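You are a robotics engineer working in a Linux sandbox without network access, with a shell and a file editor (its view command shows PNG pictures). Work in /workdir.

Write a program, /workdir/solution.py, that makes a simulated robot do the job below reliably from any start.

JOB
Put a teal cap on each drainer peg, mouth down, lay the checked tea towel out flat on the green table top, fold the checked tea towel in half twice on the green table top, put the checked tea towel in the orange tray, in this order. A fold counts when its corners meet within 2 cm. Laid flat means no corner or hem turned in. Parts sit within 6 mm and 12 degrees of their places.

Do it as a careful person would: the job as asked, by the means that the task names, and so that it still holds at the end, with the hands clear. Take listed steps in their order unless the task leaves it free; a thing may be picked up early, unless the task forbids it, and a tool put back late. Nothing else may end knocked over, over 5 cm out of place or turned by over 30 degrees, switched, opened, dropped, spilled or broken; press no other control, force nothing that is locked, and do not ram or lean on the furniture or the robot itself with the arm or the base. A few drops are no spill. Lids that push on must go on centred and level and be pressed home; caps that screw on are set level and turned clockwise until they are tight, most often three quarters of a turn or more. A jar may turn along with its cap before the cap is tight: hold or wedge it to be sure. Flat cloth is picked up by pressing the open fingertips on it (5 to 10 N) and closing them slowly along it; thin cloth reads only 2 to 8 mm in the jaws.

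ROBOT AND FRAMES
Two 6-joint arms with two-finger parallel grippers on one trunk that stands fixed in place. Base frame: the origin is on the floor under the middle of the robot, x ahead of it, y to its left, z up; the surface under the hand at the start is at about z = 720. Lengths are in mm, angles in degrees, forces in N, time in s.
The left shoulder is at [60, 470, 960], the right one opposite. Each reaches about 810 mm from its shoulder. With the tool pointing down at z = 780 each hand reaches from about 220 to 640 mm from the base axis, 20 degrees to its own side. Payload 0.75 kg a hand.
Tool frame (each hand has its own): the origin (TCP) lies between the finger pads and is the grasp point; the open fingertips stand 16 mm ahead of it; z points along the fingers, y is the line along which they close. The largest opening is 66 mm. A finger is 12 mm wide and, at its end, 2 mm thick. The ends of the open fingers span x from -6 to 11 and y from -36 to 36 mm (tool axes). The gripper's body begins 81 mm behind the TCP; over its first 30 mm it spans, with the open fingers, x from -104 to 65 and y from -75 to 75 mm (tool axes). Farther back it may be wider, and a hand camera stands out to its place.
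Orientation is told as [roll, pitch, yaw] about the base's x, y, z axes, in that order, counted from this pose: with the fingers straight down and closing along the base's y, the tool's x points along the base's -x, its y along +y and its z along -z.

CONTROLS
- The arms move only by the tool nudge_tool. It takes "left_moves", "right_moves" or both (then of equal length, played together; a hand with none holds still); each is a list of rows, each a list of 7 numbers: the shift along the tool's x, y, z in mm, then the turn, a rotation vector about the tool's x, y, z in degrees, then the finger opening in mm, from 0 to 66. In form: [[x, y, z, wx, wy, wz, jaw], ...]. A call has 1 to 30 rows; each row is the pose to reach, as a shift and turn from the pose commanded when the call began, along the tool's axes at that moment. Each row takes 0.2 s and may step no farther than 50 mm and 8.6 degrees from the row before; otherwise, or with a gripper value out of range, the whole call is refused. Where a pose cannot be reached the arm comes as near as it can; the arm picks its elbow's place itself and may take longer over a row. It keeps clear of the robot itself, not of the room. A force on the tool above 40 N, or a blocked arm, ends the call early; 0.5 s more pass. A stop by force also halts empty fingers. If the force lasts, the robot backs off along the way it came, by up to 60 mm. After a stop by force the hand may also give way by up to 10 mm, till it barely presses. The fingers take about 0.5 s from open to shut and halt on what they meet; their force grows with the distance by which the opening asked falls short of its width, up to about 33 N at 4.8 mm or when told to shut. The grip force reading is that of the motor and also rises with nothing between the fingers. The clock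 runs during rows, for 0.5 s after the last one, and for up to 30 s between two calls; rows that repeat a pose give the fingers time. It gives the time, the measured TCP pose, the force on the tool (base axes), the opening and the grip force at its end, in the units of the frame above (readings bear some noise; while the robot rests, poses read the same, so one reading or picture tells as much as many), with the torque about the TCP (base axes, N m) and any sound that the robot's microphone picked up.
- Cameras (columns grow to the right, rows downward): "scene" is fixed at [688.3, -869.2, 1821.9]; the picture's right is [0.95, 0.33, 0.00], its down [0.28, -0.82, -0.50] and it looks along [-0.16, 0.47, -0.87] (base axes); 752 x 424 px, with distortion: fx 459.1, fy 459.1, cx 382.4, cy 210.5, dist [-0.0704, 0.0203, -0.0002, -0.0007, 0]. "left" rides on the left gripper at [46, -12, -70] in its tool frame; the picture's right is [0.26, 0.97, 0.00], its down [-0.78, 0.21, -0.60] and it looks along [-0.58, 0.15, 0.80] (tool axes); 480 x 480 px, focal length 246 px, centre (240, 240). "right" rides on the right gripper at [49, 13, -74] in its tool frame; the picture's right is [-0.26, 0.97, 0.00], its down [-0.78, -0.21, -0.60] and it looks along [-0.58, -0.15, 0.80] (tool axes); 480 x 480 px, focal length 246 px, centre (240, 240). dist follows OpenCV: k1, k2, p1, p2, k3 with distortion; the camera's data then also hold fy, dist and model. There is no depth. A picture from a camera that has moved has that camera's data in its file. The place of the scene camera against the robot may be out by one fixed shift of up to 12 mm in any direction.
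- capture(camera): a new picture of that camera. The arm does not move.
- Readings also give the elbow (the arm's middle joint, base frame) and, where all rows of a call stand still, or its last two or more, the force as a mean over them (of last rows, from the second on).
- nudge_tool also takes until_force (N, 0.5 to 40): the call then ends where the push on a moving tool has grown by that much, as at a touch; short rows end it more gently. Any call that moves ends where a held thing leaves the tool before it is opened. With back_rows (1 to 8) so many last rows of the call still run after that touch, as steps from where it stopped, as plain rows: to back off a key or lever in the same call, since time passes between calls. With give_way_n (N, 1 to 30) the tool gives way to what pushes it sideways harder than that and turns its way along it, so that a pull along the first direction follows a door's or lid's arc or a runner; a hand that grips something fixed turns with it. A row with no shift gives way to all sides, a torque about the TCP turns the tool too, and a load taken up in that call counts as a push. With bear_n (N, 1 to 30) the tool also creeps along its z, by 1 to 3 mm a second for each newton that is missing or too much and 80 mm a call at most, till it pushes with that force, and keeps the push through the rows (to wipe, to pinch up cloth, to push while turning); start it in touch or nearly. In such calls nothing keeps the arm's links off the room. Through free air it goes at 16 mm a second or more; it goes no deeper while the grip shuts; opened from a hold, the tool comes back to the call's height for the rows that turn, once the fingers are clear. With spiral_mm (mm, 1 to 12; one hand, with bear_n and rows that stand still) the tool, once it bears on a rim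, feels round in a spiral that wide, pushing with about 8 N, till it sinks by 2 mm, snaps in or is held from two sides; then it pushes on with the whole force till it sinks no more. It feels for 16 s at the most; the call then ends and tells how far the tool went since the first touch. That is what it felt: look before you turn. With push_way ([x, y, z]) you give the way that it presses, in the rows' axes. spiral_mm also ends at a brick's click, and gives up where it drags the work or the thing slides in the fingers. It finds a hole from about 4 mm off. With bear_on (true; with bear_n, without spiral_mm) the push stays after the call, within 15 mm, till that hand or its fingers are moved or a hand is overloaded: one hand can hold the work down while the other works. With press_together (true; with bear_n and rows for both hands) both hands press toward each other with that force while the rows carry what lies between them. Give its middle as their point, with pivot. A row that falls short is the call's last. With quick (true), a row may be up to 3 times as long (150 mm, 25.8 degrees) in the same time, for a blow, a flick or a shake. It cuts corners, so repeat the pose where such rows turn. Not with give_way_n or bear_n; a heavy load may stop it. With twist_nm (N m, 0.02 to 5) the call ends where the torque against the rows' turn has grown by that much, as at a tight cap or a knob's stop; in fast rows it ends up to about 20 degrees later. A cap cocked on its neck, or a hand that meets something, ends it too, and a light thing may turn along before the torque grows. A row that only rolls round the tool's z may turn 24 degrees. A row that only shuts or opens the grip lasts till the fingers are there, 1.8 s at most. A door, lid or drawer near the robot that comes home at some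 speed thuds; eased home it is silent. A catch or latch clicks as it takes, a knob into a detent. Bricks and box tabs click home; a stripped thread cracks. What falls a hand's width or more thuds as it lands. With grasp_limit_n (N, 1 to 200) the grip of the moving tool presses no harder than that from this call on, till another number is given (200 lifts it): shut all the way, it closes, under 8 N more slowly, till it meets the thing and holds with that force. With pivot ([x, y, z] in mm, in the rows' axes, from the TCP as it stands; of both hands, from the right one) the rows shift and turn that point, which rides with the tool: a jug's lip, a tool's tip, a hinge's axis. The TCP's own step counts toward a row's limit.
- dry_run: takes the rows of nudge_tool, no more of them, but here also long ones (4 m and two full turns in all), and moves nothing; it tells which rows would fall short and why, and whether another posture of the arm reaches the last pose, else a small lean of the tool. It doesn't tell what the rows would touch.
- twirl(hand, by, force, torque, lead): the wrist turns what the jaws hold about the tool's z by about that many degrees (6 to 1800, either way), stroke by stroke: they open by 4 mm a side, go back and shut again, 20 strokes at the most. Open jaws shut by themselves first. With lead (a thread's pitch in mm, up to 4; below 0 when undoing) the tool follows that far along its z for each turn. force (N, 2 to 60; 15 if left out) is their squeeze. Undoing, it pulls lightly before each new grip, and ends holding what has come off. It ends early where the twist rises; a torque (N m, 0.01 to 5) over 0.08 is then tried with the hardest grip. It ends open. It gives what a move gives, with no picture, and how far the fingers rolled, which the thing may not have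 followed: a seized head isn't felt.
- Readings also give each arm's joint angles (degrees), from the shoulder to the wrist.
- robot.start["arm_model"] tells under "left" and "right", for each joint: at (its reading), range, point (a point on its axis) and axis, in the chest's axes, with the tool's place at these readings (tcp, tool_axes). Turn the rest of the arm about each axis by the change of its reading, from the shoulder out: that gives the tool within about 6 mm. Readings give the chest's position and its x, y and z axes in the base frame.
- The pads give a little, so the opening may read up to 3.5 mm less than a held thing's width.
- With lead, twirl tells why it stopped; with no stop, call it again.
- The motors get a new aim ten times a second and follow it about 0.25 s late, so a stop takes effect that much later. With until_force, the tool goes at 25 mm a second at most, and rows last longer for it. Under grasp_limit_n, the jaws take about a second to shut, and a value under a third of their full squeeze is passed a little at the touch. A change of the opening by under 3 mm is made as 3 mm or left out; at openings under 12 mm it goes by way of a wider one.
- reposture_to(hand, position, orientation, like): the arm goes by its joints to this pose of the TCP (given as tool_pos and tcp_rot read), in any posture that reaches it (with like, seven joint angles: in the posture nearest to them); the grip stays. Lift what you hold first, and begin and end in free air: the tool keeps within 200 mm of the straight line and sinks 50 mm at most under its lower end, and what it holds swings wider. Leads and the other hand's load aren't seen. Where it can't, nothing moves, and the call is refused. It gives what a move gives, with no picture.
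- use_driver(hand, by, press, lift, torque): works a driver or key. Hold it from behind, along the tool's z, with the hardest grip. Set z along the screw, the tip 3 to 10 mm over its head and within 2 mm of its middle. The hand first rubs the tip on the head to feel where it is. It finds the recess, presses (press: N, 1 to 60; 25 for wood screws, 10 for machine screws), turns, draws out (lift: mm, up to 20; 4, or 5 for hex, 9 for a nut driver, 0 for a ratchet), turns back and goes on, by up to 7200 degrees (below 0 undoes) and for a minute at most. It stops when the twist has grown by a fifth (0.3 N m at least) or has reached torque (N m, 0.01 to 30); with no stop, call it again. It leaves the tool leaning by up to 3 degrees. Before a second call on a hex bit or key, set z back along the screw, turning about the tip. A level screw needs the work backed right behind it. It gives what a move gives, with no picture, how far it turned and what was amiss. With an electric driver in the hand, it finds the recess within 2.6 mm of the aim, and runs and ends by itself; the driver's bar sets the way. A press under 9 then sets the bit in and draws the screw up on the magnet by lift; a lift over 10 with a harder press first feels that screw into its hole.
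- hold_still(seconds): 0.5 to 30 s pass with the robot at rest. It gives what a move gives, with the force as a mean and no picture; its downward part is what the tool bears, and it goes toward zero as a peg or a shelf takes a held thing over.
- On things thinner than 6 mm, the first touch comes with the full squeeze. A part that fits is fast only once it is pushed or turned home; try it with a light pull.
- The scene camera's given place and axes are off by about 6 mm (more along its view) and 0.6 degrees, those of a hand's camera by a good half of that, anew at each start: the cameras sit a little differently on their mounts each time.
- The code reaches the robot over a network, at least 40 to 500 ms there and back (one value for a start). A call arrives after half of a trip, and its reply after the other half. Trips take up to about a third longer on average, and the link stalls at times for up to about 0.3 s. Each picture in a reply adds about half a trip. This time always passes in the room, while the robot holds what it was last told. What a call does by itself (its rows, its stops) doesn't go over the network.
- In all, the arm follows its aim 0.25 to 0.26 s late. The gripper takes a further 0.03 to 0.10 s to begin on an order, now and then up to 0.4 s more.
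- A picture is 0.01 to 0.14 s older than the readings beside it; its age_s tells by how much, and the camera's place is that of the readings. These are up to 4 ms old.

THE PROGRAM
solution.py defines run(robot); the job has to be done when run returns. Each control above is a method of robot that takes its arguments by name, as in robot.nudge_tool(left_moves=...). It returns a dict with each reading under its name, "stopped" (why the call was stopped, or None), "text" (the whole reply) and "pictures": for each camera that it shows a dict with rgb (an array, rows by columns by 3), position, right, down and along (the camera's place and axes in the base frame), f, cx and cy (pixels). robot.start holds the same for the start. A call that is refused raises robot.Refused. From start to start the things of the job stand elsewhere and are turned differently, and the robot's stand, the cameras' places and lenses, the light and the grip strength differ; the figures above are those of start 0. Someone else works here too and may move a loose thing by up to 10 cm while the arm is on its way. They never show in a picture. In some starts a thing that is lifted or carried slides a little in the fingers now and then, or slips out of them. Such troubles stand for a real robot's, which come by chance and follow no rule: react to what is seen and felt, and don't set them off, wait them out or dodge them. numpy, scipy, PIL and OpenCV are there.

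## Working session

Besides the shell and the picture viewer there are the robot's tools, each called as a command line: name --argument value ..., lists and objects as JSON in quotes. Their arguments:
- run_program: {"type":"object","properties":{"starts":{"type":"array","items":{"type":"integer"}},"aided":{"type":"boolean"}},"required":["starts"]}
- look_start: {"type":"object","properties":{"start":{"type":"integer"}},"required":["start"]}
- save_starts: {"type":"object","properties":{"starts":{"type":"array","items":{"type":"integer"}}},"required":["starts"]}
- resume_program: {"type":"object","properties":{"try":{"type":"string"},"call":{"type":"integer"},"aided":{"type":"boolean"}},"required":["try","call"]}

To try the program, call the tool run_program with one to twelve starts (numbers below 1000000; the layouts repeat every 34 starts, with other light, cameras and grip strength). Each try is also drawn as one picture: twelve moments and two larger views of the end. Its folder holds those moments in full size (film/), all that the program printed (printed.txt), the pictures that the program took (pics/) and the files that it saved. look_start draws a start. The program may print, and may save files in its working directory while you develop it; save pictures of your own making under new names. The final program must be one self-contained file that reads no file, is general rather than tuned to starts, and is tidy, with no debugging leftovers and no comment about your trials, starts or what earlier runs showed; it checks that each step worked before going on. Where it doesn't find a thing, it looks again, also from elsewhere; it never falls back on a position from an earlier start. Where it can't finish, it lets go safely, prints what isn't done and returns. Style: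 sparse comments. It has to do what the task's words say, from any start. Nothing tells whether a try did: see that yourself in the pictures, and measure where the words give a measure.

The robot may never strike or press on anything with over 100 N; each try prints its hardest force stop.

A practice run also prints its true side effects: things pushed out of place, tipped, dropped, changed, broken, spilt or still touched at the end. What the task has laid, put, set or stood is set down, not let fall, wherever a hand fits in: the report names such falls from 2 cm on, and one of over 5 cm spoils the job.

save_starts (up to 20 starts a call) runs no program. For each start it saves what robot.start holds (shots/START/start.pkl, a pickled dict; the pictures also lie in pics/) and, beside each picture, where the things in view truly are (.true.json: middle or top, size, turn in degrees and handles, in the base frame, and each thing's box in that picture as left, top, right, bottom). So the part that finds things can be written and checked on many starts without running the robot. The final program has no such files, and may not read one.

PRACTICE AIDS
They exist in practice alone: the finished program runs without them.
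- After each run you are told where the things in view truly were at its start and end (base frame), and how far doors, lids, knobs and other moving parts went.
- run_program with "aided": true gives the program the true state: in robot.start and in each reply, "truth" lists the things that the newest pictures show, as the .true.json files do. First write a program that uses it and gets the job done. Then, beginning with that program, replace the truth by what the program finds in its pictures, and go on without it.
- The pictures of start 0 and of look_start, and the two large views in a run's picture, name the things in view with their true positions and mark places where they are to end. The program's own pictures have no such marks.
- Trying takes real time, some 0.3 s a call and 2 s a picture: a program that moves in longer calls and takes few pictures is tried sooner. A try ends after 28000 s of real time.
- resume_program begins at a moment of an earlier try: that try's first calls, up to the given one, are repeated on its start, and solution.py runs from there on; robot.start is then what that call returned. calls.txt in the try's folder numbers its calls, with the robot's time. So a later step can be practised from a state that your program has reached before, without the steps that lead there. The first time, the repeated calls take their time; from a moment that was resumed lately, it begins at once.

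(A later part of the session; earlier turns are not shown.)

```bash
cd /workdir; sed -n 360,430p dev/core.py; cat dev/cloth.py; cat dev/main.py
```

```text
def finger_outline(width):
    """Points on the edges of the fingers that the hand's camera sees against the room, and their directions."""
    edges = [([8.3, 3, 16], [17.1, 19, -25], np.linspace(.08, .6, 12)),
             ([-1, 0, 16], [8.3, 0, 16], np.linspace(.2, .8, 6)),
             ([-20.5, 5, -40], [-1, 0, 16], np.linspace(.1, .95, 16))]
    points, ways = [], []
    for sign, (a, b, shares) in itertools.product((-1, 1), edges):
        a, b = finger_points([a, b], sign, width)
        points += [a + t * (b - a) for t in shares]
        ways += [-sign * unit(b - a)] * len(shares)
    return np.array(points), np.array(ways)


FINGER_HULL = [[-2, -1, 17], [9.3, -1, 17], [9.3, 4, 17], [19, 20, -25], [24, 32, -48], [22, 45, -52],
               [-29, 5, -60], [-29, 50, -60], [-25, 0, -75]]


class View:
    """One picture, with its camera's pose and its colours sorted."""

    def __init__(self, name, picture, arm=None):
        self.name, self.arm = name, arm
        self.rgb = picture['rgb']
        axes = np.c_[picture['right'], picture['down'], picture['along']]
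        self.given = frame(picture['position'], Rotation.from_matrix(axes).as_matrix())
        self.T = self.given
        self.given_f = self.f = np.array([picture['f'], picture.get('fy', picture['f'])], float)
        self.centre = np.array([picture['cx'], picture['cy']]) - .5
        self.dist = np.array(picture.get('dist', np.zeros(5)), float)
        self.hidden = np.zeros(self.rgb.shape[:2], bool)
        if arm:
            self.q, self.width = arm.q.copy(), arm.width
        self.smooth = cv2.GaussianBlur(self.rgb.astype(np.float32), (0, 0), 1.)
        self.sort_colours()

    def sort_colours(self):
        r, g, b = np.moveaxis(np.log(self.smooth + 4), -1, 0)
        self.verdant, self.cool = 2 * g - r - b, b - r
        self.bright = self.smooth.max(2)
        felt = (self.verdant > .5) & (np.abs(self.cool - .15) < .4) & (self.bright > 30)
        self.felt_bright = 80.
        if felt.sum() > 4000:
            self.cool = self.cool - np.median(self.cool[felt]) + .17
            self.felt_bright = np.median(self.bright[felt])
        self.green = (self.verdant > .4) & (np.abs(self.cool - .13) < .33) & (self.bright > 15)
        self.teal = (self.verdant > .55) & (self.cool > .5) & (self.bright > 25)
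        self.orange = (self.cool < -1.) & (self.verdant < .5) & (self.bright > 40)
        self.wood = (self.cool < -.3) & (self.cool > -1.05) & (np.abs(self.verdant - .2) < .25) & (self.bright > 40)
        self.pale = (self.cool > -.45) & (np.abs(self.verdant) < .27) & (self.bright > .5 * self.felt_bright)
        self.blue = (self.cool > .22) & (self.verdant < .25) & (self.bright > .6 * self.felt_bright)

    def project(self, points, T=None, f=None):
        T = self.T if T is None else T
        local = (np.asarray(points, float) - T[:3, 3]) @ T[:3, :3]
        flat = local[..., :2] / np.maximum(local[..., 2:], 1.)
        if self.dist.any():
            k1, k2, p1, p2, k3 = self.dist
            x, y = flat[..., 0], flat[..., 1]
            r2 = np.minimum(x * x + y * y, 2.)
            tangential = np.stack([2 * p1 * x * y + p2 * (r2 + 2 * x * x), p1 * (r2 + 2 * y * y) + 2 * p2 * x * y], -1)
            flat = flat * (1 + r2 * (k1 + r2 * (k2 + r2 * k3)))[..., None] + tangential
        return flat * (self.f if f is None else f) + self.centre

    def rays(self, uv):
        flat = (np.asarray(uv, float) - self.centre) / self.f
        if self.dist.any():
            flat = cv2.undistortPoints(flat.reshape(-1, 1, 2), np.eye(3), self.dist).reshape(flat.shape)
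        return at_height(flat, 1.) @ self.T[:3, :3].T

    def ground(self, uv, z=TABLE_Z):
        rays = self.rays(uv)


# ---------------------------------------------------------------- towel

TOWEL = np.array([463., 316.])
STRIP = TOWEL * [1, .5]
CLOTH_Z = 722.
NEAREST = 278.


class Cloth:
    """The towel's footprint on the table."""

    def __init__(self, views, rig, z=CLOTH_Z, checked=.03):
        self.plan = plan = Plan(rig.outline(), 10, 1.5)
        verdicts = plan.vote(views, lambda v: np.where(v.pale, 1., -1. * (v.green | v.wood | v.orange)), z)
        checks = plan.vote(views, lambda v: v.blue * 2. - 1, z) > 0
        self.known = (verdicts != 0) & (depth_inside(plan.points, rig.outline()) > 0)
        self.known &= depth_inside(plan.points, rectangle(rig.board, BOARD_SIZE)) < -4
        pale = morph(self.known & (verdicts > 0), cv2.MORPH_OPEN, 1)
        patches = [blob for blob in blobs(pale, 200) if checks[blob].mean() >= checked]
        self.mask = np.zeros_like(pale)
        if patches:
            gaps = distance_transform_edt(~patches[0]) * plan.step
            self.mask = binary_fill_holes(np.any([blob for blob in patches if gaps[blob].min() < 90], 0))
        self.bare = self.known & (verdicts < 0) & ~self.mask
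        self.points = plan.points[self.mask]
        self.area = len(self.points) * plan.step ** 2

    def fit(self, size):
        return self.plan.fit(self.mask * 1. - self.bare, size)

    def change(self, earlier):
        lost = self.bare & morph(earlier.mask, cv2.MORPH_ERODE, 5)
        return lost.sum() * self.plan.step ** 2

    def corners(self, angle):
        """The outermost points along the diagonals, in the order of rectangle(); NaN where one is not in plain view."""
        found = []
        for diagonal in rectangle(np.array([0, 0, angle]), (2, 2)):
            reach = self.points @ unit(diagonal)
            corner = self.points[reach > reach.max() - 1.5].mean(0)
            around = norm(self.plan.points - corner) < 9
            found.append(corner if self.known[around].mean() > .85 else [np.nan] * 2)
        return np.array(found)


class Towel:
    def __init__(self, hands, rig):
        self.hands, self.rig = hands, rig
        self.near = rig.outline()[:, 0].min()
        self.beside = rectangle(rig.board, BOARD_SIZE)[:, 1].max()
        self.middle = None

    def glance(self, z=CLOTH_Z):
        return Cloth([self.rig.look(name) for name in ('scene', *SIDES)], self.rig, z)

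    def inspect(self, enough=lambda cloth: True):
        """Looks at the towel with both hands, from more places until the footprint is good enough."""
        views = []
        if self.middle is None:
            cloth = Cloth([self.rig.look('scene')], self.rig)
            self.middle = cloth.points.mean(0) if cloth.area else self.rig.table[:2] + [-100, 350]
        for back, apart, z, yaw in ((60, 140, 900, 0), (0, 210, 930, 40), (110, 170, 1000, -30)):
            x, y = np.clip(self.middle[0] - back, 320, 480), np.clip(self.middle[1], -40, 400)
            spots = {'left': [x, y + apart, z], 'right': [x, min(y - apart, -60), z]}
            self.hands.follow({s: [self.hands[s].eased(pose(spots[s], yaw * k, -10))] for s, k in zip(SIDES, (-1, 1))},
                              40, {s: 66 for s in SIDES})
            views += [self.rig.look(name) for name in ('scene', *SIDES)]
            cloth = Cloth(views, self.rig)
            if cloth.area > 5000:
                self.middle = cloth.points.mean(0)
                if enough(cloth):
                    return cloth
        if cloth.area < 5000:
            raise Trouble('the towel is not in sight')
        return cloth

    def approach(self, cloth, goals, opening):
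        """Brings the hands just over their goals; backs off if the towel no longer lies as it did."""
        self.hands.follow({s: [shifted(T, 80 * UP), shifted(T, 28 * UP)] for s, T in goals.items()},
                          jaws={s: opening for s in goals})
        if self.glance().change(cloth) < 1200:
            self.hands.follow({s: [shifted(T, 10 * UP)] for s, T in goals.items()}, 8, settle=1.5 if opening else 4)
            return True
        self.hands.rise(goals, 70)
        return False

    def glide(self, cloth, paths):
        """Slides the towel under the closed fingertips."""
        starts = {s: path[0] for s, path in paths.items()}
        if self.approach(cloth, starts, 0):
            self.hands.press(starts, 4)
            self.hands.drag(paths, dict.fromkeys(paths, 4))
            self.hands.rise(paths, 70)

    def swivel(self, cloth, place, goal, spot, early=0.):
        """Turns and shifts the towel to the goal with two fingertips that draw it taut between them."""
        t = np.linspace(0, 1, 30)[:, None]
        angles = place[2] + t[:, 0] * (goal[2] - place[2])
        u, centres = heading(angles).T, place[:2] + t * (1 + early * (1 - t)) * (goal[:2] - place[:2])
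        paths = {}
        for side, k in zip(SIDES, (1, -1)):
            spots = itertools.product(np.arange(spot[0], 20, -5), spot[1] * np.array([1, 1.12, 1.25, .8]))
            tracks = [centres + k * (1 + .02 * t) * (a * u + b * across(u))
                      for a, b in sorted(spots, key=lambda other: norm(np.subtract(other, spot)))]
            tracks = [p for p in tracks if p[:, 0].min() > NEAREST and norm(p - self.hands[side].shoulder[:2]).max() < 692]
            if not tracks:
                raise Trouble('the towel is out of reach')
            paths[side] = [self.hands[side].eased(pose(at_height(p, CLOTH_Z), angle - angles.mean()))
                           for p, angle in zip(tracks[0], angles)]
        self.glide(cloth, paths)
        self.middle = goal[:2]

    def smooth(self, cloth, corners, i, slack):
        """Draws the side from corner i to the next one out to its length."""
        way = unit(corners[(i + 1) % 4] - corners[i])
        ends = [(corners[i], -way), (corners[(i + 1) % 4], way)]
        if i % 2:
            jobs = dict(zip(SIDES, sorted(ends, key=lambda end: -end[0][1])))
        else:
            jobs = {'left' if i else 'right': max(ends, key=lambda end: end[0][0])}
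        paths = {}
        for side, (corner, outward) in jobs.items():
            spots = corner + 25 * across(way) + np.linspace(-30, slack / len(jobs) - 24, 8)[:, None] * outward
            paths[side] = [self.hands[side].eased(pose(at_height(p, CLOTH_Z))) for p in spots]
        self.glide(cloth, paths)

    def lay_flat(self):
        goal = np.array([450., self.beside + 325, 90])
        for _ in range(8):
            cloth = self.inspect()
            place = cloth.fit(TOWEL)
            place[2] = wrap(place[2] - 50, 180) + 50
            if place[2] < 15 and (place[:2] - 135 * heading(place[2]) - 100 * heading(place[2] + 90))[0] < NEAREST:
                self.swivel(cloth, place, goal + [15, 25, place[2] - 50], (170, 115), .5)
                continue
            if abs(place[2] - 90) > 15 or norm(place[:2] - goal[:2]) > 40 or rectangle(place, TOWEL)[2, 0] < NEAREST:
                self.swivel(cloth, place, goal, (170, 100 if place[2] < 90 else -100), .8)
                continue
            cloth, corners = self.outline(TOWEL, cloth)
            slack = np.tile(TOWEL[::-1], 2) - norm(np.roll(corners, -1, 0) - corners)
            if slack.max() < 20:
                return
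            self.smooth(cloth, corners, slack.argmax(), slack.max())
        raise Trouble('the towel does not come to lie flat')

    def grip(self, side, spot, yaw, lean=0., z=CLOTH_Z):
        T = pose(at_height(spot, z), yaw, lean)
        return self.hands[side].eased(T, T[:3, 1])

    def pinch(self, grips, force):
        for _ in range(3):
            self.hands.press(grips, force)
            rows = int(max(self.hands[s].width for s in grips) / 5) + 1
            if not self.hands.set_jaws({s: 0 for s in grips}, rows, free=False, grasp_limit_n=200)['stopped']:
                break
            for side in grips:
                self.hands[side].jaw = min(self.hands[side].width, 66)
        for side in grips:
            self.hands[side].jaw = 0
        return self.holding(grips)

    def holding(self, sides):
        return all(self.hands[s].width > 1 for s in sides)

    def unpinch(self, grips, opening):
        """Spreads the gathered cloth again and lifts the hands off it."""
        self.hands.press(grips, 4)
        self.hands.set_jaws({s: opening for s in grips}, 8, free=False)
        self.hands.rise(grips, 70)

    def lift(self, grips, height):
        self.hands.follow({s: [self.hands[s].eased(shifted(T, h * UP)) for h in np.linspace(40, height, 4)]
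                           for s, T in grips.items()}, 15)

    def drape(self, holds, end, way, slope, opening, floor=TABLE_Z):
        """Lowers the hanging cloth while moving along the way, so that it trails and lies down with its fold at the end."""
        def at(side, back, height, tilt):
            offset, yaw, lean = holds[side]
            R = turn(at_height(across(way), 0) * tilt) @ pose([0, 0, 0], yaw, lean)[:3, :3]
            return self.hands[side].eased(frame(at_height(end + offset - back * way, floor + height), R))

        tilt = slope[-1][2]
        self.hands.follow({s: [at(s, *slope[0])] for s in holds}, 20)
        self.hands.follow({s: [at(s, *spot) for spot in slope[1:]] for s in holds}, 15)
        jaws = [*np.linspace(0, opening, 9)[1:], opening]
        paths = {s: [at(s, -w / 2, 14 + w / 2 * np.sin(np.radians(tilt)), tilt) for w in jaws] for s in holds}
        self.hands.send({s: self.hands[s].aims(self.hands[s].joint_path(p)) for s, p in paths.items()},
                        {s: jaws for s in holds})
        self.hands.follow({s: [at(s, -opening / 2 - 10, 80, tilt / 2)] for s in holds}, 15)
        self.middle = end - way * slope[0][0] * .4

    def outline(self, size, cloth=None):
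        """The footprint and its corners: near right, far right, far left, near left."""
        def plain(cloth):
            return np.isfinite(cloth.corners(wrap(cloth.fit(size)[2], 90))).all()

        if cloth is None or not plain(cloth):
            cloth = self.inspect(plain)
        place = cloth.fit(size)
        angle = wrap(place[2], 90)
        fitted = rectangle([*place[:2], angle], size if abs(place[2]) < 45 else size[::-1])
        corners = cloth.corners(angle)
        return cloth, np.where(np.isfinite(corners), corners, fitted)

    def fold_lengthwise(self):
        """Pinches both ends of the long middle line, lifts, and lays the two hanging halves down together."""
        for _ in range(4):
            cloth, corners = self.outline(TOWEL)
            v = unit((corners[2:] - corners[:2]).mean(0))
            centre = corners.mean(0)
            half = (corners[2:] - corners[:2]).mean(0) @ v / 2 - 22
            grips = {s: self.grip(s, centre + k * half * v, bearing(v) - 90 - 90 * k) for s, k in zip(SIDES, (1, -1))}
            if not self.approach(cloth, grips, 44):
                continue
            if not self.pinch(grips, 7):
                self.unpinch(grips, 44)
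                continue
            self.lift(grips, 190)
            holds = {s: (np.array([0, k * (half + 3)]), -90 * k, 0) for s, k in zip(SIDES, (1, -1))}
            self.drape(holds, np.array([328., self.beside + 325]), heading(180),
                       [(275, 185, 0), (260, 162, 0), (150, 115, 5), (85, 80, 15), (20, 35, 25), (0, 14, 25)], 44)
            return
        raise Trouble('the towel cannot be pinched')


# ---------------------------------------------------------------- the job

def steps(hands, rig):
    towel = Towel(hands, rig)
    return [('put the caps on the pegs', Caps(hands, rig).run),
            ('lay the towel flat', towel.lay_flat),
            ('fold the towel once', towel.fold_lengthwise),
            ('fold the towel again', towel.fold_across),
            ('put the towel in the tray', towel.put_in_tray)]


def run(robot):
    hands = Hands(robot)
    rig = Rig(robot, hands)
    rig.survey()
    for name, step in steps(hands, rig):
        step()
    hands.park(*SIDES)
```

```bash
cd /workdir; cat dev/x10.py; cat dev/traces.py; cat b.sh; cat show.sh; cat dev/variants.txt
```

```text
VARIANTS = eval(open('/workdir/dev/variants.txt').read())
V = dict(theta=-18, g=28, gc=30, depth=23, slope=37, scoop=13, w=66, top=285, h=55, roll=0, c=58, d=22, d0=15, tilt=15, low=2, rim=110, flip=178, land=10, back=0); V.update(VARIANTS.get(START, {}))
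SHOTS = []
def shot(rig, cam, at=None, r=80, say=None):
    v = rig.look(cam); im = v.rgb
    if at is not None:
        u, w = np.clip(v.project(np.array(at, float)).astype(int), 0, im.shape[1::-1]); im = cv2.copyMakeBorder(im, 200, 200, 200, 200, 0)[w + 200 - r:w + 200 + r, u + 200 - r:u + 200 + r]
    SHOTS.append(cv2.resize(np.clip(im * (85 / v.felt_bright), 0, 255).astype(np.uint8), (240, 240), interpolation=cv2.INTER_CUBIC if at is not None else cv2.INTER_AREA))
    save('strip', np.hstack(SHOTS))
    if say: log('   ', say, truth_line('towel'))
    return v
def top_shot(cloth, c):
    SHOTS.append(ortho(cloth.views, c - 160, c + 159.9, 320 / 240)[:240, :240]); save('strip', np.hstack(SHOTS))
def true_corners():
    return np.array(SPY[0].towel()['own_corners'])[:, :2]
def miss(H, *sides):
    return [ri(H[s].tip()[:3, 3] - H[s].goal[:3, 3]) + [round(H[s].force[2]), H[s].width] for s in sides]

SLOPE = 43.
BODY = np.array(list(itertools.product((-104, 65), (-75, 75), (-81, -111))))
def sloping(p, inward, slope, flip):
    k = np.sign(inward[1])
    return pose(p, bearing(inward) - k * 90, 0, k * (90 - slope)) @ nudged([0, 0, 0, 0, 0, k * flip])
def aslant(self, p, inward, slope=SLOPE, flip=0.):
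    """Fingers one above the other, pointing inward and down; flip rolls the camera over the top from the near side."""
    k = np.sign(inward[1])
    for slope in np.arange(slope, 90):
        T = sloping(p, inward, slope, flip)
        if apply(T, BODY - TIP)[:, 2].min() > TABLE_Z + 9:
            return self.hands['right' if k > 0 else 'left'].eased(T, UP)
def ramp(self, spot, height, inward, opening, flip=0., slope=SLOPE):
    """The pose that puts the lower fingertip at that height over the spot."""
    for slope in np.arange(slope, 90, .5):
        T = sloping(UP, inward, slope, flip)
        T[:3, 3] = at_height(spot, TABLE_Z + height) + (opening / 2 + 2.5) * T[:3, 1] * np.sign(T[2, 1])
        if apply(T, BODY - TIP)[:, 2].min() > TABLE_Z + 7 + min(height, 2):
            return self.hands['right' if inward[1] > 0 else 'left'].eased(T, UP)
def hover(self, side, inward, opening, stops, slope=SLOPE):
    """Leads the lower fingertip through (spot, height) stops, correcting the sag as it goes."""
    H = self.hands; arm = H[side]; off = np.zeros(3); L = []
    for (a, low), (b, high) in zip(stops, stops[1:]):
        way = [self.ramp(a + t * (b - a), low + t * (high - low), inward, opening, 0, slope) for t in (1 / 3, 2 / 3, 1)]
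        H.drag({side: [shifted(T, -off) for T in way]}, {side: 0})
        arm.goal = way[-1]
        e = arm.tip()[:3, 3] - arm.goal[:3, 3]; L += miss(H, side)
        off += .7 * (e - (e[:2] @ inward) * at_height(inward, 0))
    log('    hover', side, [l[:4] for l in L])
def feel_table(self, side, spot, inward, opening, slope=SLOPE):
    H = self.hands; arm = H[side]
    H.follow({side: [self.ramp(spot - 22 * inward, 60, inward, opening), self.ramp(spot, 9, inward, opening, 0, slope)]}, jaws={side: opening}, settle=2)
    H.press({side: self.ramp(spot, 0, inward, opening, 0, slope)}, 2)
    floor = arm.tip()[2, 3] - arm.goal[2, 3]; log('    floor', side, miss(H, side))
    H.move(side, self.ramp(spot, floor + 9, inward, opening, 0, slope), 4)
    return floor
def clamp(self, side, spot, height, inward, slope=SLOPE):
    """Shuts the jaws while the lower finger rises a little over its spot."""
    H = self.hands; arm = H[side]; t = np.linspace(0, 1, 7)[1:]; w = arm.jaw
    path = [self.ramp(spot, height + 6 * s, inward, w * (1 - s), 0, slope + s * (SLOPE - slope)) for s in t]
    H.drag({side: path}, {side: 0}, {side: list(w * (1 - t))})
    arm.goal = path[-1]
    H.set_jaws({side: 0}, 1, free=False, grasp_limit_n=200); arm.jaw = 0
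    log('    clamp', side, miss(H, side))
def scoop(self, side, spot, inward, depth, opening, low=1, slope=SLOPE):
    floor = self.feel_table(side, spot - 28 * inward, inward, opening, slope)
    if side == 'left': shot(self.rig, side, [*spot, 725], 90)
    self.hover(side, inward, opening, [(spot + d * inward, floor + h) for d, h in ((-28, 9), (-14, low + 3), (-4, low + 1), (depth / 2, low), (depth, low))], slope)
    shot(self.rig, side, [*spot, 725], 90)
    self.clamp(side, spot + depth * inward, floor + low, inward, slope)
    return floor
def edge(self, cloth, start, way):
    line = start + np.arange(0, 80, .5)[:, None] * way
    return line[np.argmax(cloth.plan.at(cloth.mask * 1., line) < .5)]
def corner_near(cloth, guess, diagonal):
    points = cloth.points[norm(cloth.points - guess) < 70]
    if not len(points): return np.full(2, np.nan)
    reach = points @ unit(diagonal)
    corner = points[reach > reach.max() - 1.5].mean(0)
    return corner if cloth.known[norm(cloth.plan.points - corner) < 5].mean() > .9 else np.full(2, np.nan)
def rel(C, u, n, o=0): return ri((np.array(C)[..., :2] - o) @ np.array([u, n]).T)
def stack():
    C = np.array(SPY[0].towel()['own_corners']); return ri(C - [*C[:, :2].mean(0), 720])

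def zs(): return [round(c[2] - 720) for c in SPY[0].towel()['own_corners']]
def close_up(self, side, z=CLOTH_Z): return Cloth([self.rig.look(side)], self.rig, z, 0)
def pointing(self, side, spot, wish, margin=10):
    """The direction nearest to the wish in which the wrist lets a sloping hand point."""
    k = 1 if side == 'right' else -1
    return heading(k * max(k * bearing(wish), k * bearing(spot - self.hands[side].shoulder[:2]) + margin))
def lead(self, legs):
    """Runs the hands through legs of poses, taking out what they sag after each."""
    H = self.hands; off = {s: np.zeros(3) for s in legs}; L = []
    for k in range(len(legs['left'])):
        H.drag({s: [shifted(T, -off[s]) for T in legs[s][k]] for s in legs}, dict.fromkeys(legs, 0))
        for s in legs: H[s].goal = legs[s][k][-1]
        off['left'] += .6 * (H['left'].tip()[:3, 3] - H['left'].goal[:3, 3]); L += miss(H, 'left')
        if V.get('film', 1): shot(self.rig, 'left', H['left'].tip()[:3, 3], 170)
    log('    lead', [l[:4] for l in L])
def fold_across(self):
    H = self.hands; aslant = self.aslant; log('VARIANT', VARIANTS.get(START))
    hand, other = SIDES
    goal = np.array([522, 22, V['theta']])
    for attempt in range(5):
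        cloth = self.inspect(); place = cloth.fit(STRIP); place[2] = wrap(place[2] + 60, 180) - 60
        if abs(place[2] - goal[2]) < 7 and abs(place[0] - goal[0] - 5) < 20 and abs(place[1] - goal[1]) < 25: break
        if place[2] < -45 or place[2] > 45:
            self.swivel(cloth, np.r_[place[:2], place[2] % 180], goal + [0, 0, 180], (130, -40), .3)
        else:
            self.swivel(cloth, place, goal + [5, 0, 0], (130, 40))
    floor = {}
    cloth, corners = self.outline(STRIP, cloth); C0 = true_corners(); g = V['g']
    u = unit(corners[1] - corners[0] + corners[2] - corners[3]); v = n = across(u)
    i = np.argsort(C0 @ u); off = self.rig.board[:2] - SPY[0].board
    rough = dict(zip(SIDES, corners[[3, 0]])); y = heading(90)
    H.follow({s: [aslant(at_height(rough[s] + 55 * u + j * 55 * v, 850), -j * y, 65)] for s, j in zip(SIDES, (1, -1))}, jaws={'left': 66, 'right': 66})
    hems, tube = self.close_up(hand, 724), self.close_up(other, 727)
    corner, bend = corner_near(hems, rough[hand], n - u), corner_near(tube, rough[other], -n - u)
    log('  TRY', ri(corner), 'near', rel(corner, u, n, C0[i[0]] + off), 'bend', rel(bend, u, n, corner), rel(C0[i[1]] - C0[i[0]], u, n), 'z', np.array(zs())[i[:2]])
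    if not np.isfinite(corner).all(): corner = C0[i[0]] + off
    if not np.isfinite(bend).all(): bend = corner + 6 * u - 152 * n
    hem = self.edge(hems, corner + g * u - 40 * n, n)
    def where(tag):
        log('    ' + tag, rel(true_corners()[i[:2]], u, n, corner - off), 'z', np.array(zs())[i[:2]], 'tip', rel(H[hand].tip()[:2, 3], u, n, corner), H[hand].width)
    for deeper in (0, 5, 8):
        crease = self.edge(self.close_up(other, 727), bend + V['gc'] * u + 40 * n, -n); inward = self.pointing(other, crease, n, 12)
        floor[other] = self.scoop(other, crease, inward, V['scoop'] + deeper, 44)
        log('    crease', rel(crease, u, n, bend), H[other].width)
        if H[other].width > 1: break
        H.move(other, aslant(at_height(bend + 45 * u - 45 * n, 850), y, 65), 20, 44)
    rest = H[other].tip()[:2, 3]
    def raised(t): return aslant(at_height(rest + .22 * V['h'] * t * n, TABLE_Z + 20 + t * (V['h'] - 20)), self.pointing(other, crease, n, 12 + 6 * t), 40 - 25 * t, V['roll'] * t)
    H.follow({other: [raised(0), raised(1)]}, 10)
    w, slope, d = V['w'], V['slope'], V['d']
    def on_end(c, a): return bend + (corner - bend) * c / norm(corner - bend) + a * u
    def tracer(spot, h, share=1): 
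        way = self.pointing(hand, spot, u)
        return self.ramp(spot, floor[hand] + h, heading(bearing(-n) + share * wrap(bearing(way) - bearing(-n))), w, V['tilt'] * share, slope)
    floor[hand] = 0; outside = on_end(V['c'] + 8, -22); way = self.pointing(hand, outside, u); log('    alpha', ri(wrap(bearing(way) - bearing(-n))), 'from', ri(outside))
    H.follow({hand: [self.ramp(outside + 30 * n, 90, self.pointing(hand, outside, u, 25), w, 0, 50)]}, jaws={hand: w})
    H.follow({hand: [tracer(outside, 30), tracer(outside, 9)]}, 15, settle=2)
    H.press({hand: tracer(outside, 0)}, 2)
    floor[hand] = H[hand].tip()[2, 3] - H[hand].goal[2, 3]; log('    floor', miss(H, hand))
    H.move(hand, tracer(outside, 8), 4)
    shot(self.rig, hand, H[hand].tip()[:3, 3], 170); shot(self.rig, other); where('raised')
    spot = hem - V['depth'] * n; span = norm(corner - bend)
    stops = [(outside, 8, 1, 1), (on_end(V['c'] + 2, -8), V['low'], 1, 1), (on_end(V['c'], V['d0']), V['low'], 1, 1), (on_end(V['c'] + 22, d), 3, 1, 1), (on_end(span - 45, d + 3), 4, 1, .6), (spot - 6 * n - 3 * u, 4, .7, .1), (spot, 3, 0, 0)]
    legs = {s: [] for s in SIDES}
    for A, B in zip(stops, stops[1:]):
        mid = [[a + t * (b - a) for a, b in zip(A, B)] for t in np.linspace(0, 1, 6 + 3 * (B[2] == 0))[1:]]
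        legs[hand].append([tracer(*m[:3]) for m in mid]); legs[other].append([raised(m[3]) for m in mid])
    self.lead(legs); where('traced')
    self.clamp(hand, spot, floor[hand] + 3, -n, slope)
    held = H[hand].tip(); shot(self.rig, hand, held[:3, 3], 120); where('one')
    tips = {s: H[s].tip()[:2, 3] for s in SIDES}; log('    span', ri(norm(tips[hand] - tips[other])))
    tips[other] = tips[other] + 6 * n
    def both(way, u=u):
        return {s: [aslant(at_height(tips[s] + a * u, TABLE_Z + h), self.pointing(s, tips[s] + a * u, -j * across(u), 18), slope, min(flip, 170 + 8 * (j > 0))) for a, h, flip, slope in way] for s, j in zip(SIDES, (1, -1))}
    H.follow(both([(0, 50, 0, 38)]), 12); shot(self.rig, hand); where('lifted')
    if V.get('stop') or min(np.array(zs())[i[:2]]) < 20: raise Trouble('stop')
    middle = (tips['left'] + tips['right']) / 2; local = {s: np.array([(p - middle) @ u, (p - middle) @ n]) for s, p in tips.items()}
    theta = bearing(u); turned = V.get('turned', 0); top = np.array([296, middle[1] + 231 * (u[1] - heading(theta * .4)[1])]) if turned else None
    pull = (288 - min(p[0] for p in tips.values())) / u[0]
    H.follow(both([(max(pull, 0) + 8, 130, 45, 22), (pull, V['top'], 85, 15)]), 20)
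    s = pull + 463 - g - V['top'] + 80; c = s - 231; r = 231 - g - 7
    H.follow(both([(c + 10, r + 6, 100, 15), (c + r * .5, r * .87, 125, 25), (c + r * .75, r * .62, 155, 30)]), 20)
    views = [shot(self.rig, j) for j in SIDES]; C = true_corners()
    guess = corner + (g + s) * u
    far = corner_near(Cloth(views, self.rig, 723, 0), guess, u + n); end = corner_near(Cloth(views, self.rig, 727, 0), guess - 157 * n, u - n)
    true = C[i[3]] + off
    log('    far', ri(far), 'err', rel(far, u, n, true), 'guess err', rel(guess, u, n, true), 'end', rel(end, u, n, far))
    if not norm(far - true) < 15: far = true
    if not norm(end - far + 152 * n + 8 * u) < 25: end = far - 152 * n - 8 * u
    a, b = unit(bend - corner), unit(end - far)
    M = np.outer(b, a) - np.outer(across(b), across(a))
    tips = {s: far + M @ (p - corner) for s, p in tips.items()}; u = -M @ u; v = across(u); tips = {s: p - V['back'] * u for s, p in tips.items()}
    H.follow(both([(-12, 70, V['flip'], 35), (0, 32, V['flip'], 40)], u), 12)
    view = shot(self.rig, hand); fine = corner_near(Cloth([view], self.rig, 722.5, 0), far, u + v); true = true_corners()[i[3]] + off
    log('    pre', rel(true_corners()[i], u, v, true - off), np.array(zs())[i], 'turn', round(bearing(u) - bearing(n) + 90), 'fine', rel(fine, u, v, true), 'was', rel(far, u, v, true))
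    if norm(fine - far) < 15: tips = {s: p + fine - far for s, p in tips.items()}
    tips[other] = tips[other] - 3 * v
    def down(s, j, w=0, out=0, up=0): return self.ramp(tips[s] + j * out * v, floor[s] + V['land'] + up + (10 if s == other else 0) + w / 3, -j * v, w, 170 + 8 * (j > 0), 38 if s == other else 42)
    H.follow({s: [down(s, j)] for s, j in zip(SIDES, (1, -1))}, 8); H.settle([hand], 1.2)
    shot(self.rig, hand); log('    down', rel(true_corners()[i], u, v, true - off), np.array(zs())[i], miss(H, *SIDES))
    jaws = [5, 10, 15]
    H.drag({s: [down(s, j, w) for w in jaws] for s, j in zip(SIDES, (1, -1))}, dict.fromkeys(SIDES, 0), {s: jaws for s in SIDES})
    for s, j in zip(SIDES, (1, -1)): H[s].goal = down(s, j, 15)
    m = miss(H, *SIDES)
    H.follow({s: [down(s, j, 15, 25, 4), down(s, j, 15, 50, 60)] for s, j in zip(SIDES, (1, -1))}, 10)
    shot(self.rig, hand); log('    LAID', rel(true_corners()[i], u, v, true - off), np.array(zs())[i], m)
    centre = (tips['left'] + tips['right']) / 2
    H.follow({s: [aslant(at_height(centre + j * 170 * y - [40, 0], 900), -j * y, slope, f) for f, slope in ((150, 40), (100, 60), (50, 70), (0, 70))] for s, j in zip(SIDES, (1, -1))})
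    self.middle = centre - 60 * u
def put_in_tray(self):
    H = self.hands; tray = self.rig.tray; aslant = self.aslant
    cloth = self.inspect(); top_shot(cloth, cloth.points.mean(0))
    goal = np.array([tray[0] - 45, tray[1] + 150 + 265, 85])
    for _ in range(3):
        place = cloth.fit(TOWEL / 2); place[2] = wrap(place[2] - 45, 180) + 45
        if abs(place[2] - goal[2]) < 15 and norm(place[:2] - goal[:2]) < 35: break
        self.swivel(cloth, place, goal, (75, 40))
        cloth = self.inspect()
    cloth, corners = self.outline(TOWEL / 2, cloth)
    v = unit(corners[3] - corners[0] + corners[2] - corners[1]); spot = corners[:2].mean(0)
    H.park('left')
    H.move('right', aslant(at_height(spot - 60 * v, 860), v, 60), jaw=50)
    self.scoop('right', spot, v, 16, 50); tip = H['right'].tip()[:3, 3]
    y = heading(90); o = tray[:2]; h = TABLE_Z + V['rim']
    H.follow({'right': [aslant(at_height(tip[:2] - 10 * v, 765), v, 45), aslant(at_height(o + 170 * y, h), y, 50), aslant(at_height(o + 60 * y, h), y, 52)]}, 15)
    H.follow({'right': [aslant(at_height(o - 30 * y, min(h, 800)), y, 52), aslant(at_height(o - 80 * y, 760), y, 55), aslant(at_height(o - 112 * y, 746), y, 58)]}, 12)
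    H.set_jaws({'right': 14}, 2)
    H.follow({'right': [aslant(at_height(o - 135 * y, 775), y, 58), aslant(at_height(o - 150 * y, 850), y, 70)]}, 12)
    H.move('right', pose([*o - [120, 0], 930], 0, -5), 40, 66)
    shot(self.rig, 'right')
for f in (pointing, lead, close_up, edge, aslant, ramp, hover, feel_table, clamp, scoop, fold_across, put_in_tray): setattr(Towel, f.__name__, f)
trace(Rig, 'locate_tray', lambda s, a, r: fmt(s.tray - s.table))
trace(Caps, 'take_stock', lambda s, a, r: (r[0], len(r[1]), truth_line('caps')) if len(r[0]) in (0, ) or len(r[0]) != len(r[1]) else None)
trace(Caps, 'pick', lambda s, a, r: None if r else (r, s.arm.width, truth_line('caps')))
def show_held(s, a, r):
    c = min((t for t in SPY[0].truth or [] if 'bottle' in t['name']), key=lambda t: norm(t['centre'] - s.arm.tip()[:3, 3]), default=None)
    s.heldlog = getattr(s, 'heldlog', []) + [(round(r[0, 3], 1), c and c['tilt'])]
    return None
trace(Caps, 'held', show_held)
def show_put(s, a, r):
    h, s.heldlog = getattr(s, 'heldlog', []), []
    return None if len(h) == 1 and abs(h[0][0]) < 3 and (h[0][1] or 0) < 3 and s.arm.width > 40 else str(h).replace('np.float64', '')
trace(Caps, 'put', show_put)
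trace(Towel, 'inspect', snap_cloth)
trace(Cloth, 'change', lambda s, a, r: r if r > 100 else None)
trace(Towel, 'pinch', lambda s, a, r: [(s.hands[k].width, s.hands.pressed[k]) for k, T in a[0].items()])
old_follow = Hands.follow
def new_follow(self, paths, step=30., jaws=None, settle=0.):
    n0 = SPY[0].n; old_follow(self, paths, step, jaws, settle)
    if step <= 8 and list(paths) == ['right'] and norm(self['right'].tip()[:2, 3] - self['right'].goal[:2, 3]) > 3:
        a = self['right']; log('      f', SPY[0].n, 'calls', SPY[0].n - n0, 'z', ri(a.goal[2, 3]), 'miss', fmt(a.tip()[:3, 3] - a.goal[:3, 3]), 'Fz', a.force[2])
Hands.follow = new_follow

FIRST = 1
trace(Towel, 'smooth', lambda s, a, r: (int(a[2]), ri(a[3])))
old_press = Hands.press
def new_press(self, goals, force):
    r = old_press(self, goals, force); self.pressed = {s: ri(self[s].tip()[:3, 3] - T[:3, 3]) + [round(self[s].force[2])] for s, T in goals.items()}; return r
Hands.press = new_press
LAST = 9
#!/bin/bash
cd /workdir; ./build.sh core.py caps.py cloth.py main.py dbg.py dbg2.py "$@" && python3 -c "
import ast;ast.parse(open('/workdir/solution.py').read())" && python3 -m pyflakes solution.py 2>/dev/null | grep -v "redefinition\|imported but" | head
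#!/bin/bash
# show.sh RUN [grep -v pattern] : logs
cd /workdir; date; for d in runs/$1_start*; do echo == $d; sed 's/\.0\b//g; s/, /,/g; s/File "solution.py",//g; s/ the commanded pose.*//; s/the readings are from.*//' $d/log.txt | grep -v "locate_tray\|take_stock (\[\],0" | grep -v "${2:-zzzz}" | awk '!(/inspect/ && prev==$0) {print} {prev=$0}' | sed 's/.*Trouble: /TROUBLE /; s/nudge_tool ..stopped in //' | awk '{k=$0; sub(/^[0-9]+ /,"",k)} k!=p {print} {p=k}' | cut -c1-200; done
{1:dict(), 2:dict(theta=-12), 3:dict(theta=-7), 4:dict(h=48, c=54), 5:dict(h=62, c=62), 6:dict(c=51), 7:dict(c=65), 8:dict(tilt=25), 9:dict(tilt=3), 10:dict(theta=-12, d=26, d0=19), 11:dict(g=24, land=6), 15:dict(theta=-12, tilt=22, land=14)}
```

```bash
cd /workdir
cat dev/strip.py; cat dev/pics.py; cat dev/dbg.py; cat dev/dbg2.py
```

```text
import sys, cv2, numpy as np
out, cols = sys.argv[1], int(sys.argv[2]); T = []
for spec in sys.argv[3:]:
    run, _, sel = spec.partition(':'); im = cv2.imread('/workdir/runs/%s/strip.jpg' % run); t = np.hsplit(im, im.shape[1] // 240)
    idx = eval('np.r_[%s]' % sel) if sel else range(len(t))
    for k in idx:
        a = t[k].copy() if k < len(t) else t[0] * 0; cv2.putText(a, '%s:%d' % (run[9:], k), (3, 14), 0, .45, (255, 0, 255), 1); T.append(a)
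while len(T) % cols: T.append(T[0] * 0)
cv2.imwrite(out, np.vstack([np.hstack(T[i:i + cols]) for i in range(0, len(T), cols)]))
"""pics.py out cols size x0,y0,x1,y1 run:call[,call] ... : crops of recorded pictures; run: alone lists the captures"""
import sys; sys.path.insert(0,'/workdir/dev')
from ld import *
if sys.argv[1]=='ls':
    for run in sys.argv[2:]:
        print(run, ' '.join('%d%s'%(n,kw['camera'][0]) for n,(name,kw,q) in enumerate(load_rec(run)) if name=='capture' and n>20))
    sys.exit()
out,cols,size=sys.argv[1],int(sys.argv[2]),int(sys.argv[3]); box=list(map(int,sys.argv[4].split(','))); T=[]
for spec in sys.argv[5:]:
    run,calls=spec.split(':'); R=load_rec(run)
    if calls[0]=='-': calls=','.join(str(n) for n in eval('np.array([n for n,r in enumerate(R) if r[1].get("camera")=="left"])[np.r_[%s]]'%calls.replace('~',':')))
    for n in calls.split(','):
        name,kw,q=R[int(n)]; im=q['pictures'][kw['camera']]['rgb'][box[1]:box[3],box[0]:box[2]]
        im=np.clip(im*(215/np.percentile(im,97)),0,255).astype(np.uint8)
        im=cv2.resize(im,(size,size*(box[3]-box[1])//(box[2]-box[0])),interpolation=cv2.INTER_CUBIC)[...,::-1].copy()
        if os.environ.get('ROT'): im=cv2.rotate(im,cv2.ROTATE_90_CLOCKWISE if os.environ['ROT']=='1' else cv2.ROTATE_90_COUNTERCLOCKWISE)
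        cv2.putText(im,run[9:]+':'+n,(3,14),0,.45,(255,0,255),1); T.append(im)
while len(T)%cols: T.append(T[0]*0)
cv2.imwrite(out,np.vstack([np.hstack(T[i:i+cols]) for i in range(0,len(T),cols)]))


# ---- development only
import os, pickle, time, sys, traceback
np.set_printoptions(precision=1, suppress=True, linewidth=200)
import re
START = int(re.search(r'start(\d+)', os.getcwd()).group(1)) if 'start' in os.getcwd() else -1
FIRST = 0
def log(*a):
    with open('log.txt', 'a') as f: print(*a, file=f)
def load_rec(p):
    f = open(p, 'rb'); R = []
    while True:
        try: R.append(pickle.load(f))
        except EOFError: return R
class Spy:
    def __init__(s, robot):
        s.r = robot; s.start = robot.start; s.Refused = robot.Refused; s.n = 0; s.t = 0; s.old = []; s.jump = None; s.stage = FIRST
        if type(robot).__name__ == 'Fake':
            s.old = robot.old; s.start = s.old[0][2]
        elif 'arm_model' not in robot.start or robot.start.get('time_s', 0) > 0:
            base, s.stage = [l.split() for l in open('/workdir/dev/resume.txt') if l.split()[0].endswith('start%d' % START)][-1]
            s.old = load_rec('/workdir/runs/%s/rec.pkl' % base)[:20]; s.start = s.old[0][2]; s.jump = robot.start
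        s.truth = s.start.get('truth')
        s.board = next((np.array(t['centre'][:2]) for t in s.truth or [] if t['name'] == 'draining board'), None)
        s.rec = open('rec.pkl', 'wb'); pickle.dump(('start', {}, s.start), s.rec)
    def __getattr__(s, name):
        def call(**kw):
            s.n += 1
            if s.n < len(s.old):
                assert s.old[s.n][0] == name and s.old[s.n][1].get('camera') == kw.get('camera'), ('replay differs', s.n, name, s.old[s.n][0])
                q = s.old[s.n][2]
                if s.n == len(s.old) - 1: log('---- live from call', s.n + 1)
            else:
                q = getattr(s.r, name)(**kw)
            if name == 'capture' and q.get('truth'): s.truth = q['truth']
            s.t = q.get('time_s', s.t)
            if q.get('stopped') or 'short' in q['text'] or 'sound' in q['text']:
                log('   !!', s.n, name, [l[:150] for l in q['text'].split('\n') if not l.startswith(('left_', 'right_', 'chest', 'time_s')) and 'joints allow' not in l])
            pickle.dump((name, kw, q), s.rec); s.rec.flush()
            return q
        return call
    def towel(s):
        return next((t for t in s.truth or [] if 'towel' in t['name']), None)
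def save(name, im):
    cv2.imwrite(name + '.jpg', np.ascontiguousarray(im[..., ::-1]), [cv2.IMWRITE_JPEG_QUALITY, 92])
def fmt(a): return np.round(np.array(a, float), 1).tolist()
class Lab:
    def __init__(s, robot):
        s.robot = Spy(robot); s.hands = Hands(s.robot); s.rig = Rig(s.robot, s.hands)
        T = {t['name']: t for t in s.robot.truth}
        s.rig.survey()
        s.off = np.r_[s.rig.board[:2] - T['draining board']['centre'][:2], 0] + [1, 0, 0]
        s.k = 0
    def corners(s):
        return np.array(s.robot.towel()['own_corners']) + s.off
    def snap(s, cam, tag=''):
        v = s.rig.look(cam); s.k += 1
        im = np.clip(v.rgb * (100 / v.felt_bright), 0, 255).astype(np.uint8)
        save('p%02d_%s' % (s.k, tag), im); return v
    def state(s, side, tag=''):
        a = s.hands[side]; log('   ', tag, side, 'tip', fmt(a.tip()[:3, 3]), 'miss', fmt(a.tip()[:3, 3] - a.goal[:3, 3]), 'F', fmt(a.force), 'w', a.width)
def ortho(views, lo, hi, res=1., z=722.):
    xs, ys = np.arange(hi[0], lo[0], -res), np.arange(hi[1], lo[1], -res)
    P = at_height(np.stack(np.meshgrid(xs, ys, indexing='ij'), -1), z)
    out = np.zeros(P.shape, np.float32); best = np.zeros(P.shape[:2])
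    for v in views:
        uv = v.project(P).astype(np.float32)
        d = P - v.T[:3, 3]
        q = v.sees(P) * v.f[0] / norm(d) * np.abs(unit(d)[..., 2]) ** 2
        im = cv2.remap(v.rgb, uv[..., 0], uv[..., 1], cv2.INTER_LINEAR) * (90 / v.felt_bright)
        out[q > best] = im[q > best]; best = np.maximum(q, best)
    return np.clip(out, 0, 255).astype(np.uint8)
def mark(im, lo, hi, res, pts, col=(255, 0, 0)):
    for p in pts:
        cv2.circle(im, (int((hi[1] - p[1]) / res), int((hi[0] - p[0]) / res)), 3, col, 1)
    return im
def guarded(f):
    def run(robot):
        try: f(robot)
        except Exception: log(' | '.join(l.strip() for l in traceback.format_exc().split('\n') if l.strip() and '^^' not in l and '~~' not in l)[-330:])
    return run

SPY = []; LAST = 9
def ri(a): return np.round(np.array(a, float)).astype(int).tolist() if np.isfinite(np.array(a, float)).all() else str(np.round(a))
def truth_line(kind):
    s = SPY[0]
    if not s.truth: return ''
    if kind == 'caps':
        return [ri(t['centre']) + ([t['tilt']] if t.get('tilt') else []) for t in s.truth if 'bottle' in t['name']]
    t = s.towel()
    if not t: return 'no towel'
    C = np.array(t['own_corners']); d = lambda a, b: int(round(norm(C[a] - C[b])))
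    P = [d(0, 3), d(1, 2), d(0, 1), d(3, 2), d(0, 2), d(1, 3)]
    if t['lies_open'] > .8: return 'flat %s top %d %s' % (ri(C.mean(0)[:2]), t['top_z'] - 720, P)
    if P[2] > 300:
        u = unit(C[1] + C[2] - C[0] - C[3])[:2]; M = np.array([u, across(u)])
        return 'strip %s %d top %d gaps %s %s len %d' % (ri(C.mean(0) - [0, 0, 720]), bearing(u), t['top_z'] - 720, ri(M @ (C[0] - C[3])[:2]), ri(M @ (C[1] - C[2])[:2]), P[2])
    return 'at %s %s open %.2f top %d max %d' % (ri(C.mean(0) - [0, 0, 720]), ri(C - C.mean(0)), t['lies_open'], t['top_z'] - 720, max(P))
def trace(cls, name, show=lambda s, a, r: ''):
    f = getattr(cls, name)
    def g(self, *a, **k):
        r = f(self, *a, **k)
        msg = show(self, a, r)
        if msg is not None: log(SPY[0].n, name, msg)
        return r
    setattr(cls, name, g)
def show_inspect(s, a, r):
    return truth_line('towel')
old_cloth = Cloth.__init__
def new_cloth(self, views, rig, *a, **k):
    old_cloth(self, views, rig, *a, **k); self.views = views
Cloth.__init__ = new_cloth
def snap_cloth(s, a, r):
    lo, hi = np.array([200., -330]), np.array([740., 480])
    if r.points[:, 1].mean() < -250: lo[1], hi[1] = -700, 110
    save('c%03d' % SPY[0].n, ortho(r.views, lo, hi, 1.4))
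    return show_inspect(s, a, r)
exec(open('/workdir/dev/traces.py').read())
real_run = run
@guarded
def run(robot):
    SPY.append(Spy(robot)); real_run(SPY[0]); log('END', SPY[0].t, truth_line('towel'))

old_steps = steps
def steps(hands, rig):
    s = SPY[0]
    if s.jump:
        for a in hands.arms.values():
            a.read(s.jump); a.aim = a.q.copy(); a.jaw = min(a.width, 66); a.goal = a.tip()
    return old_steps(hands, rig)[int(s.stage):LAST]
```

```bash
cd /workdir; python3 dev/strip.py v/m.png 8 040_start6 040_start1 && echo ok
```

```text
ok
```

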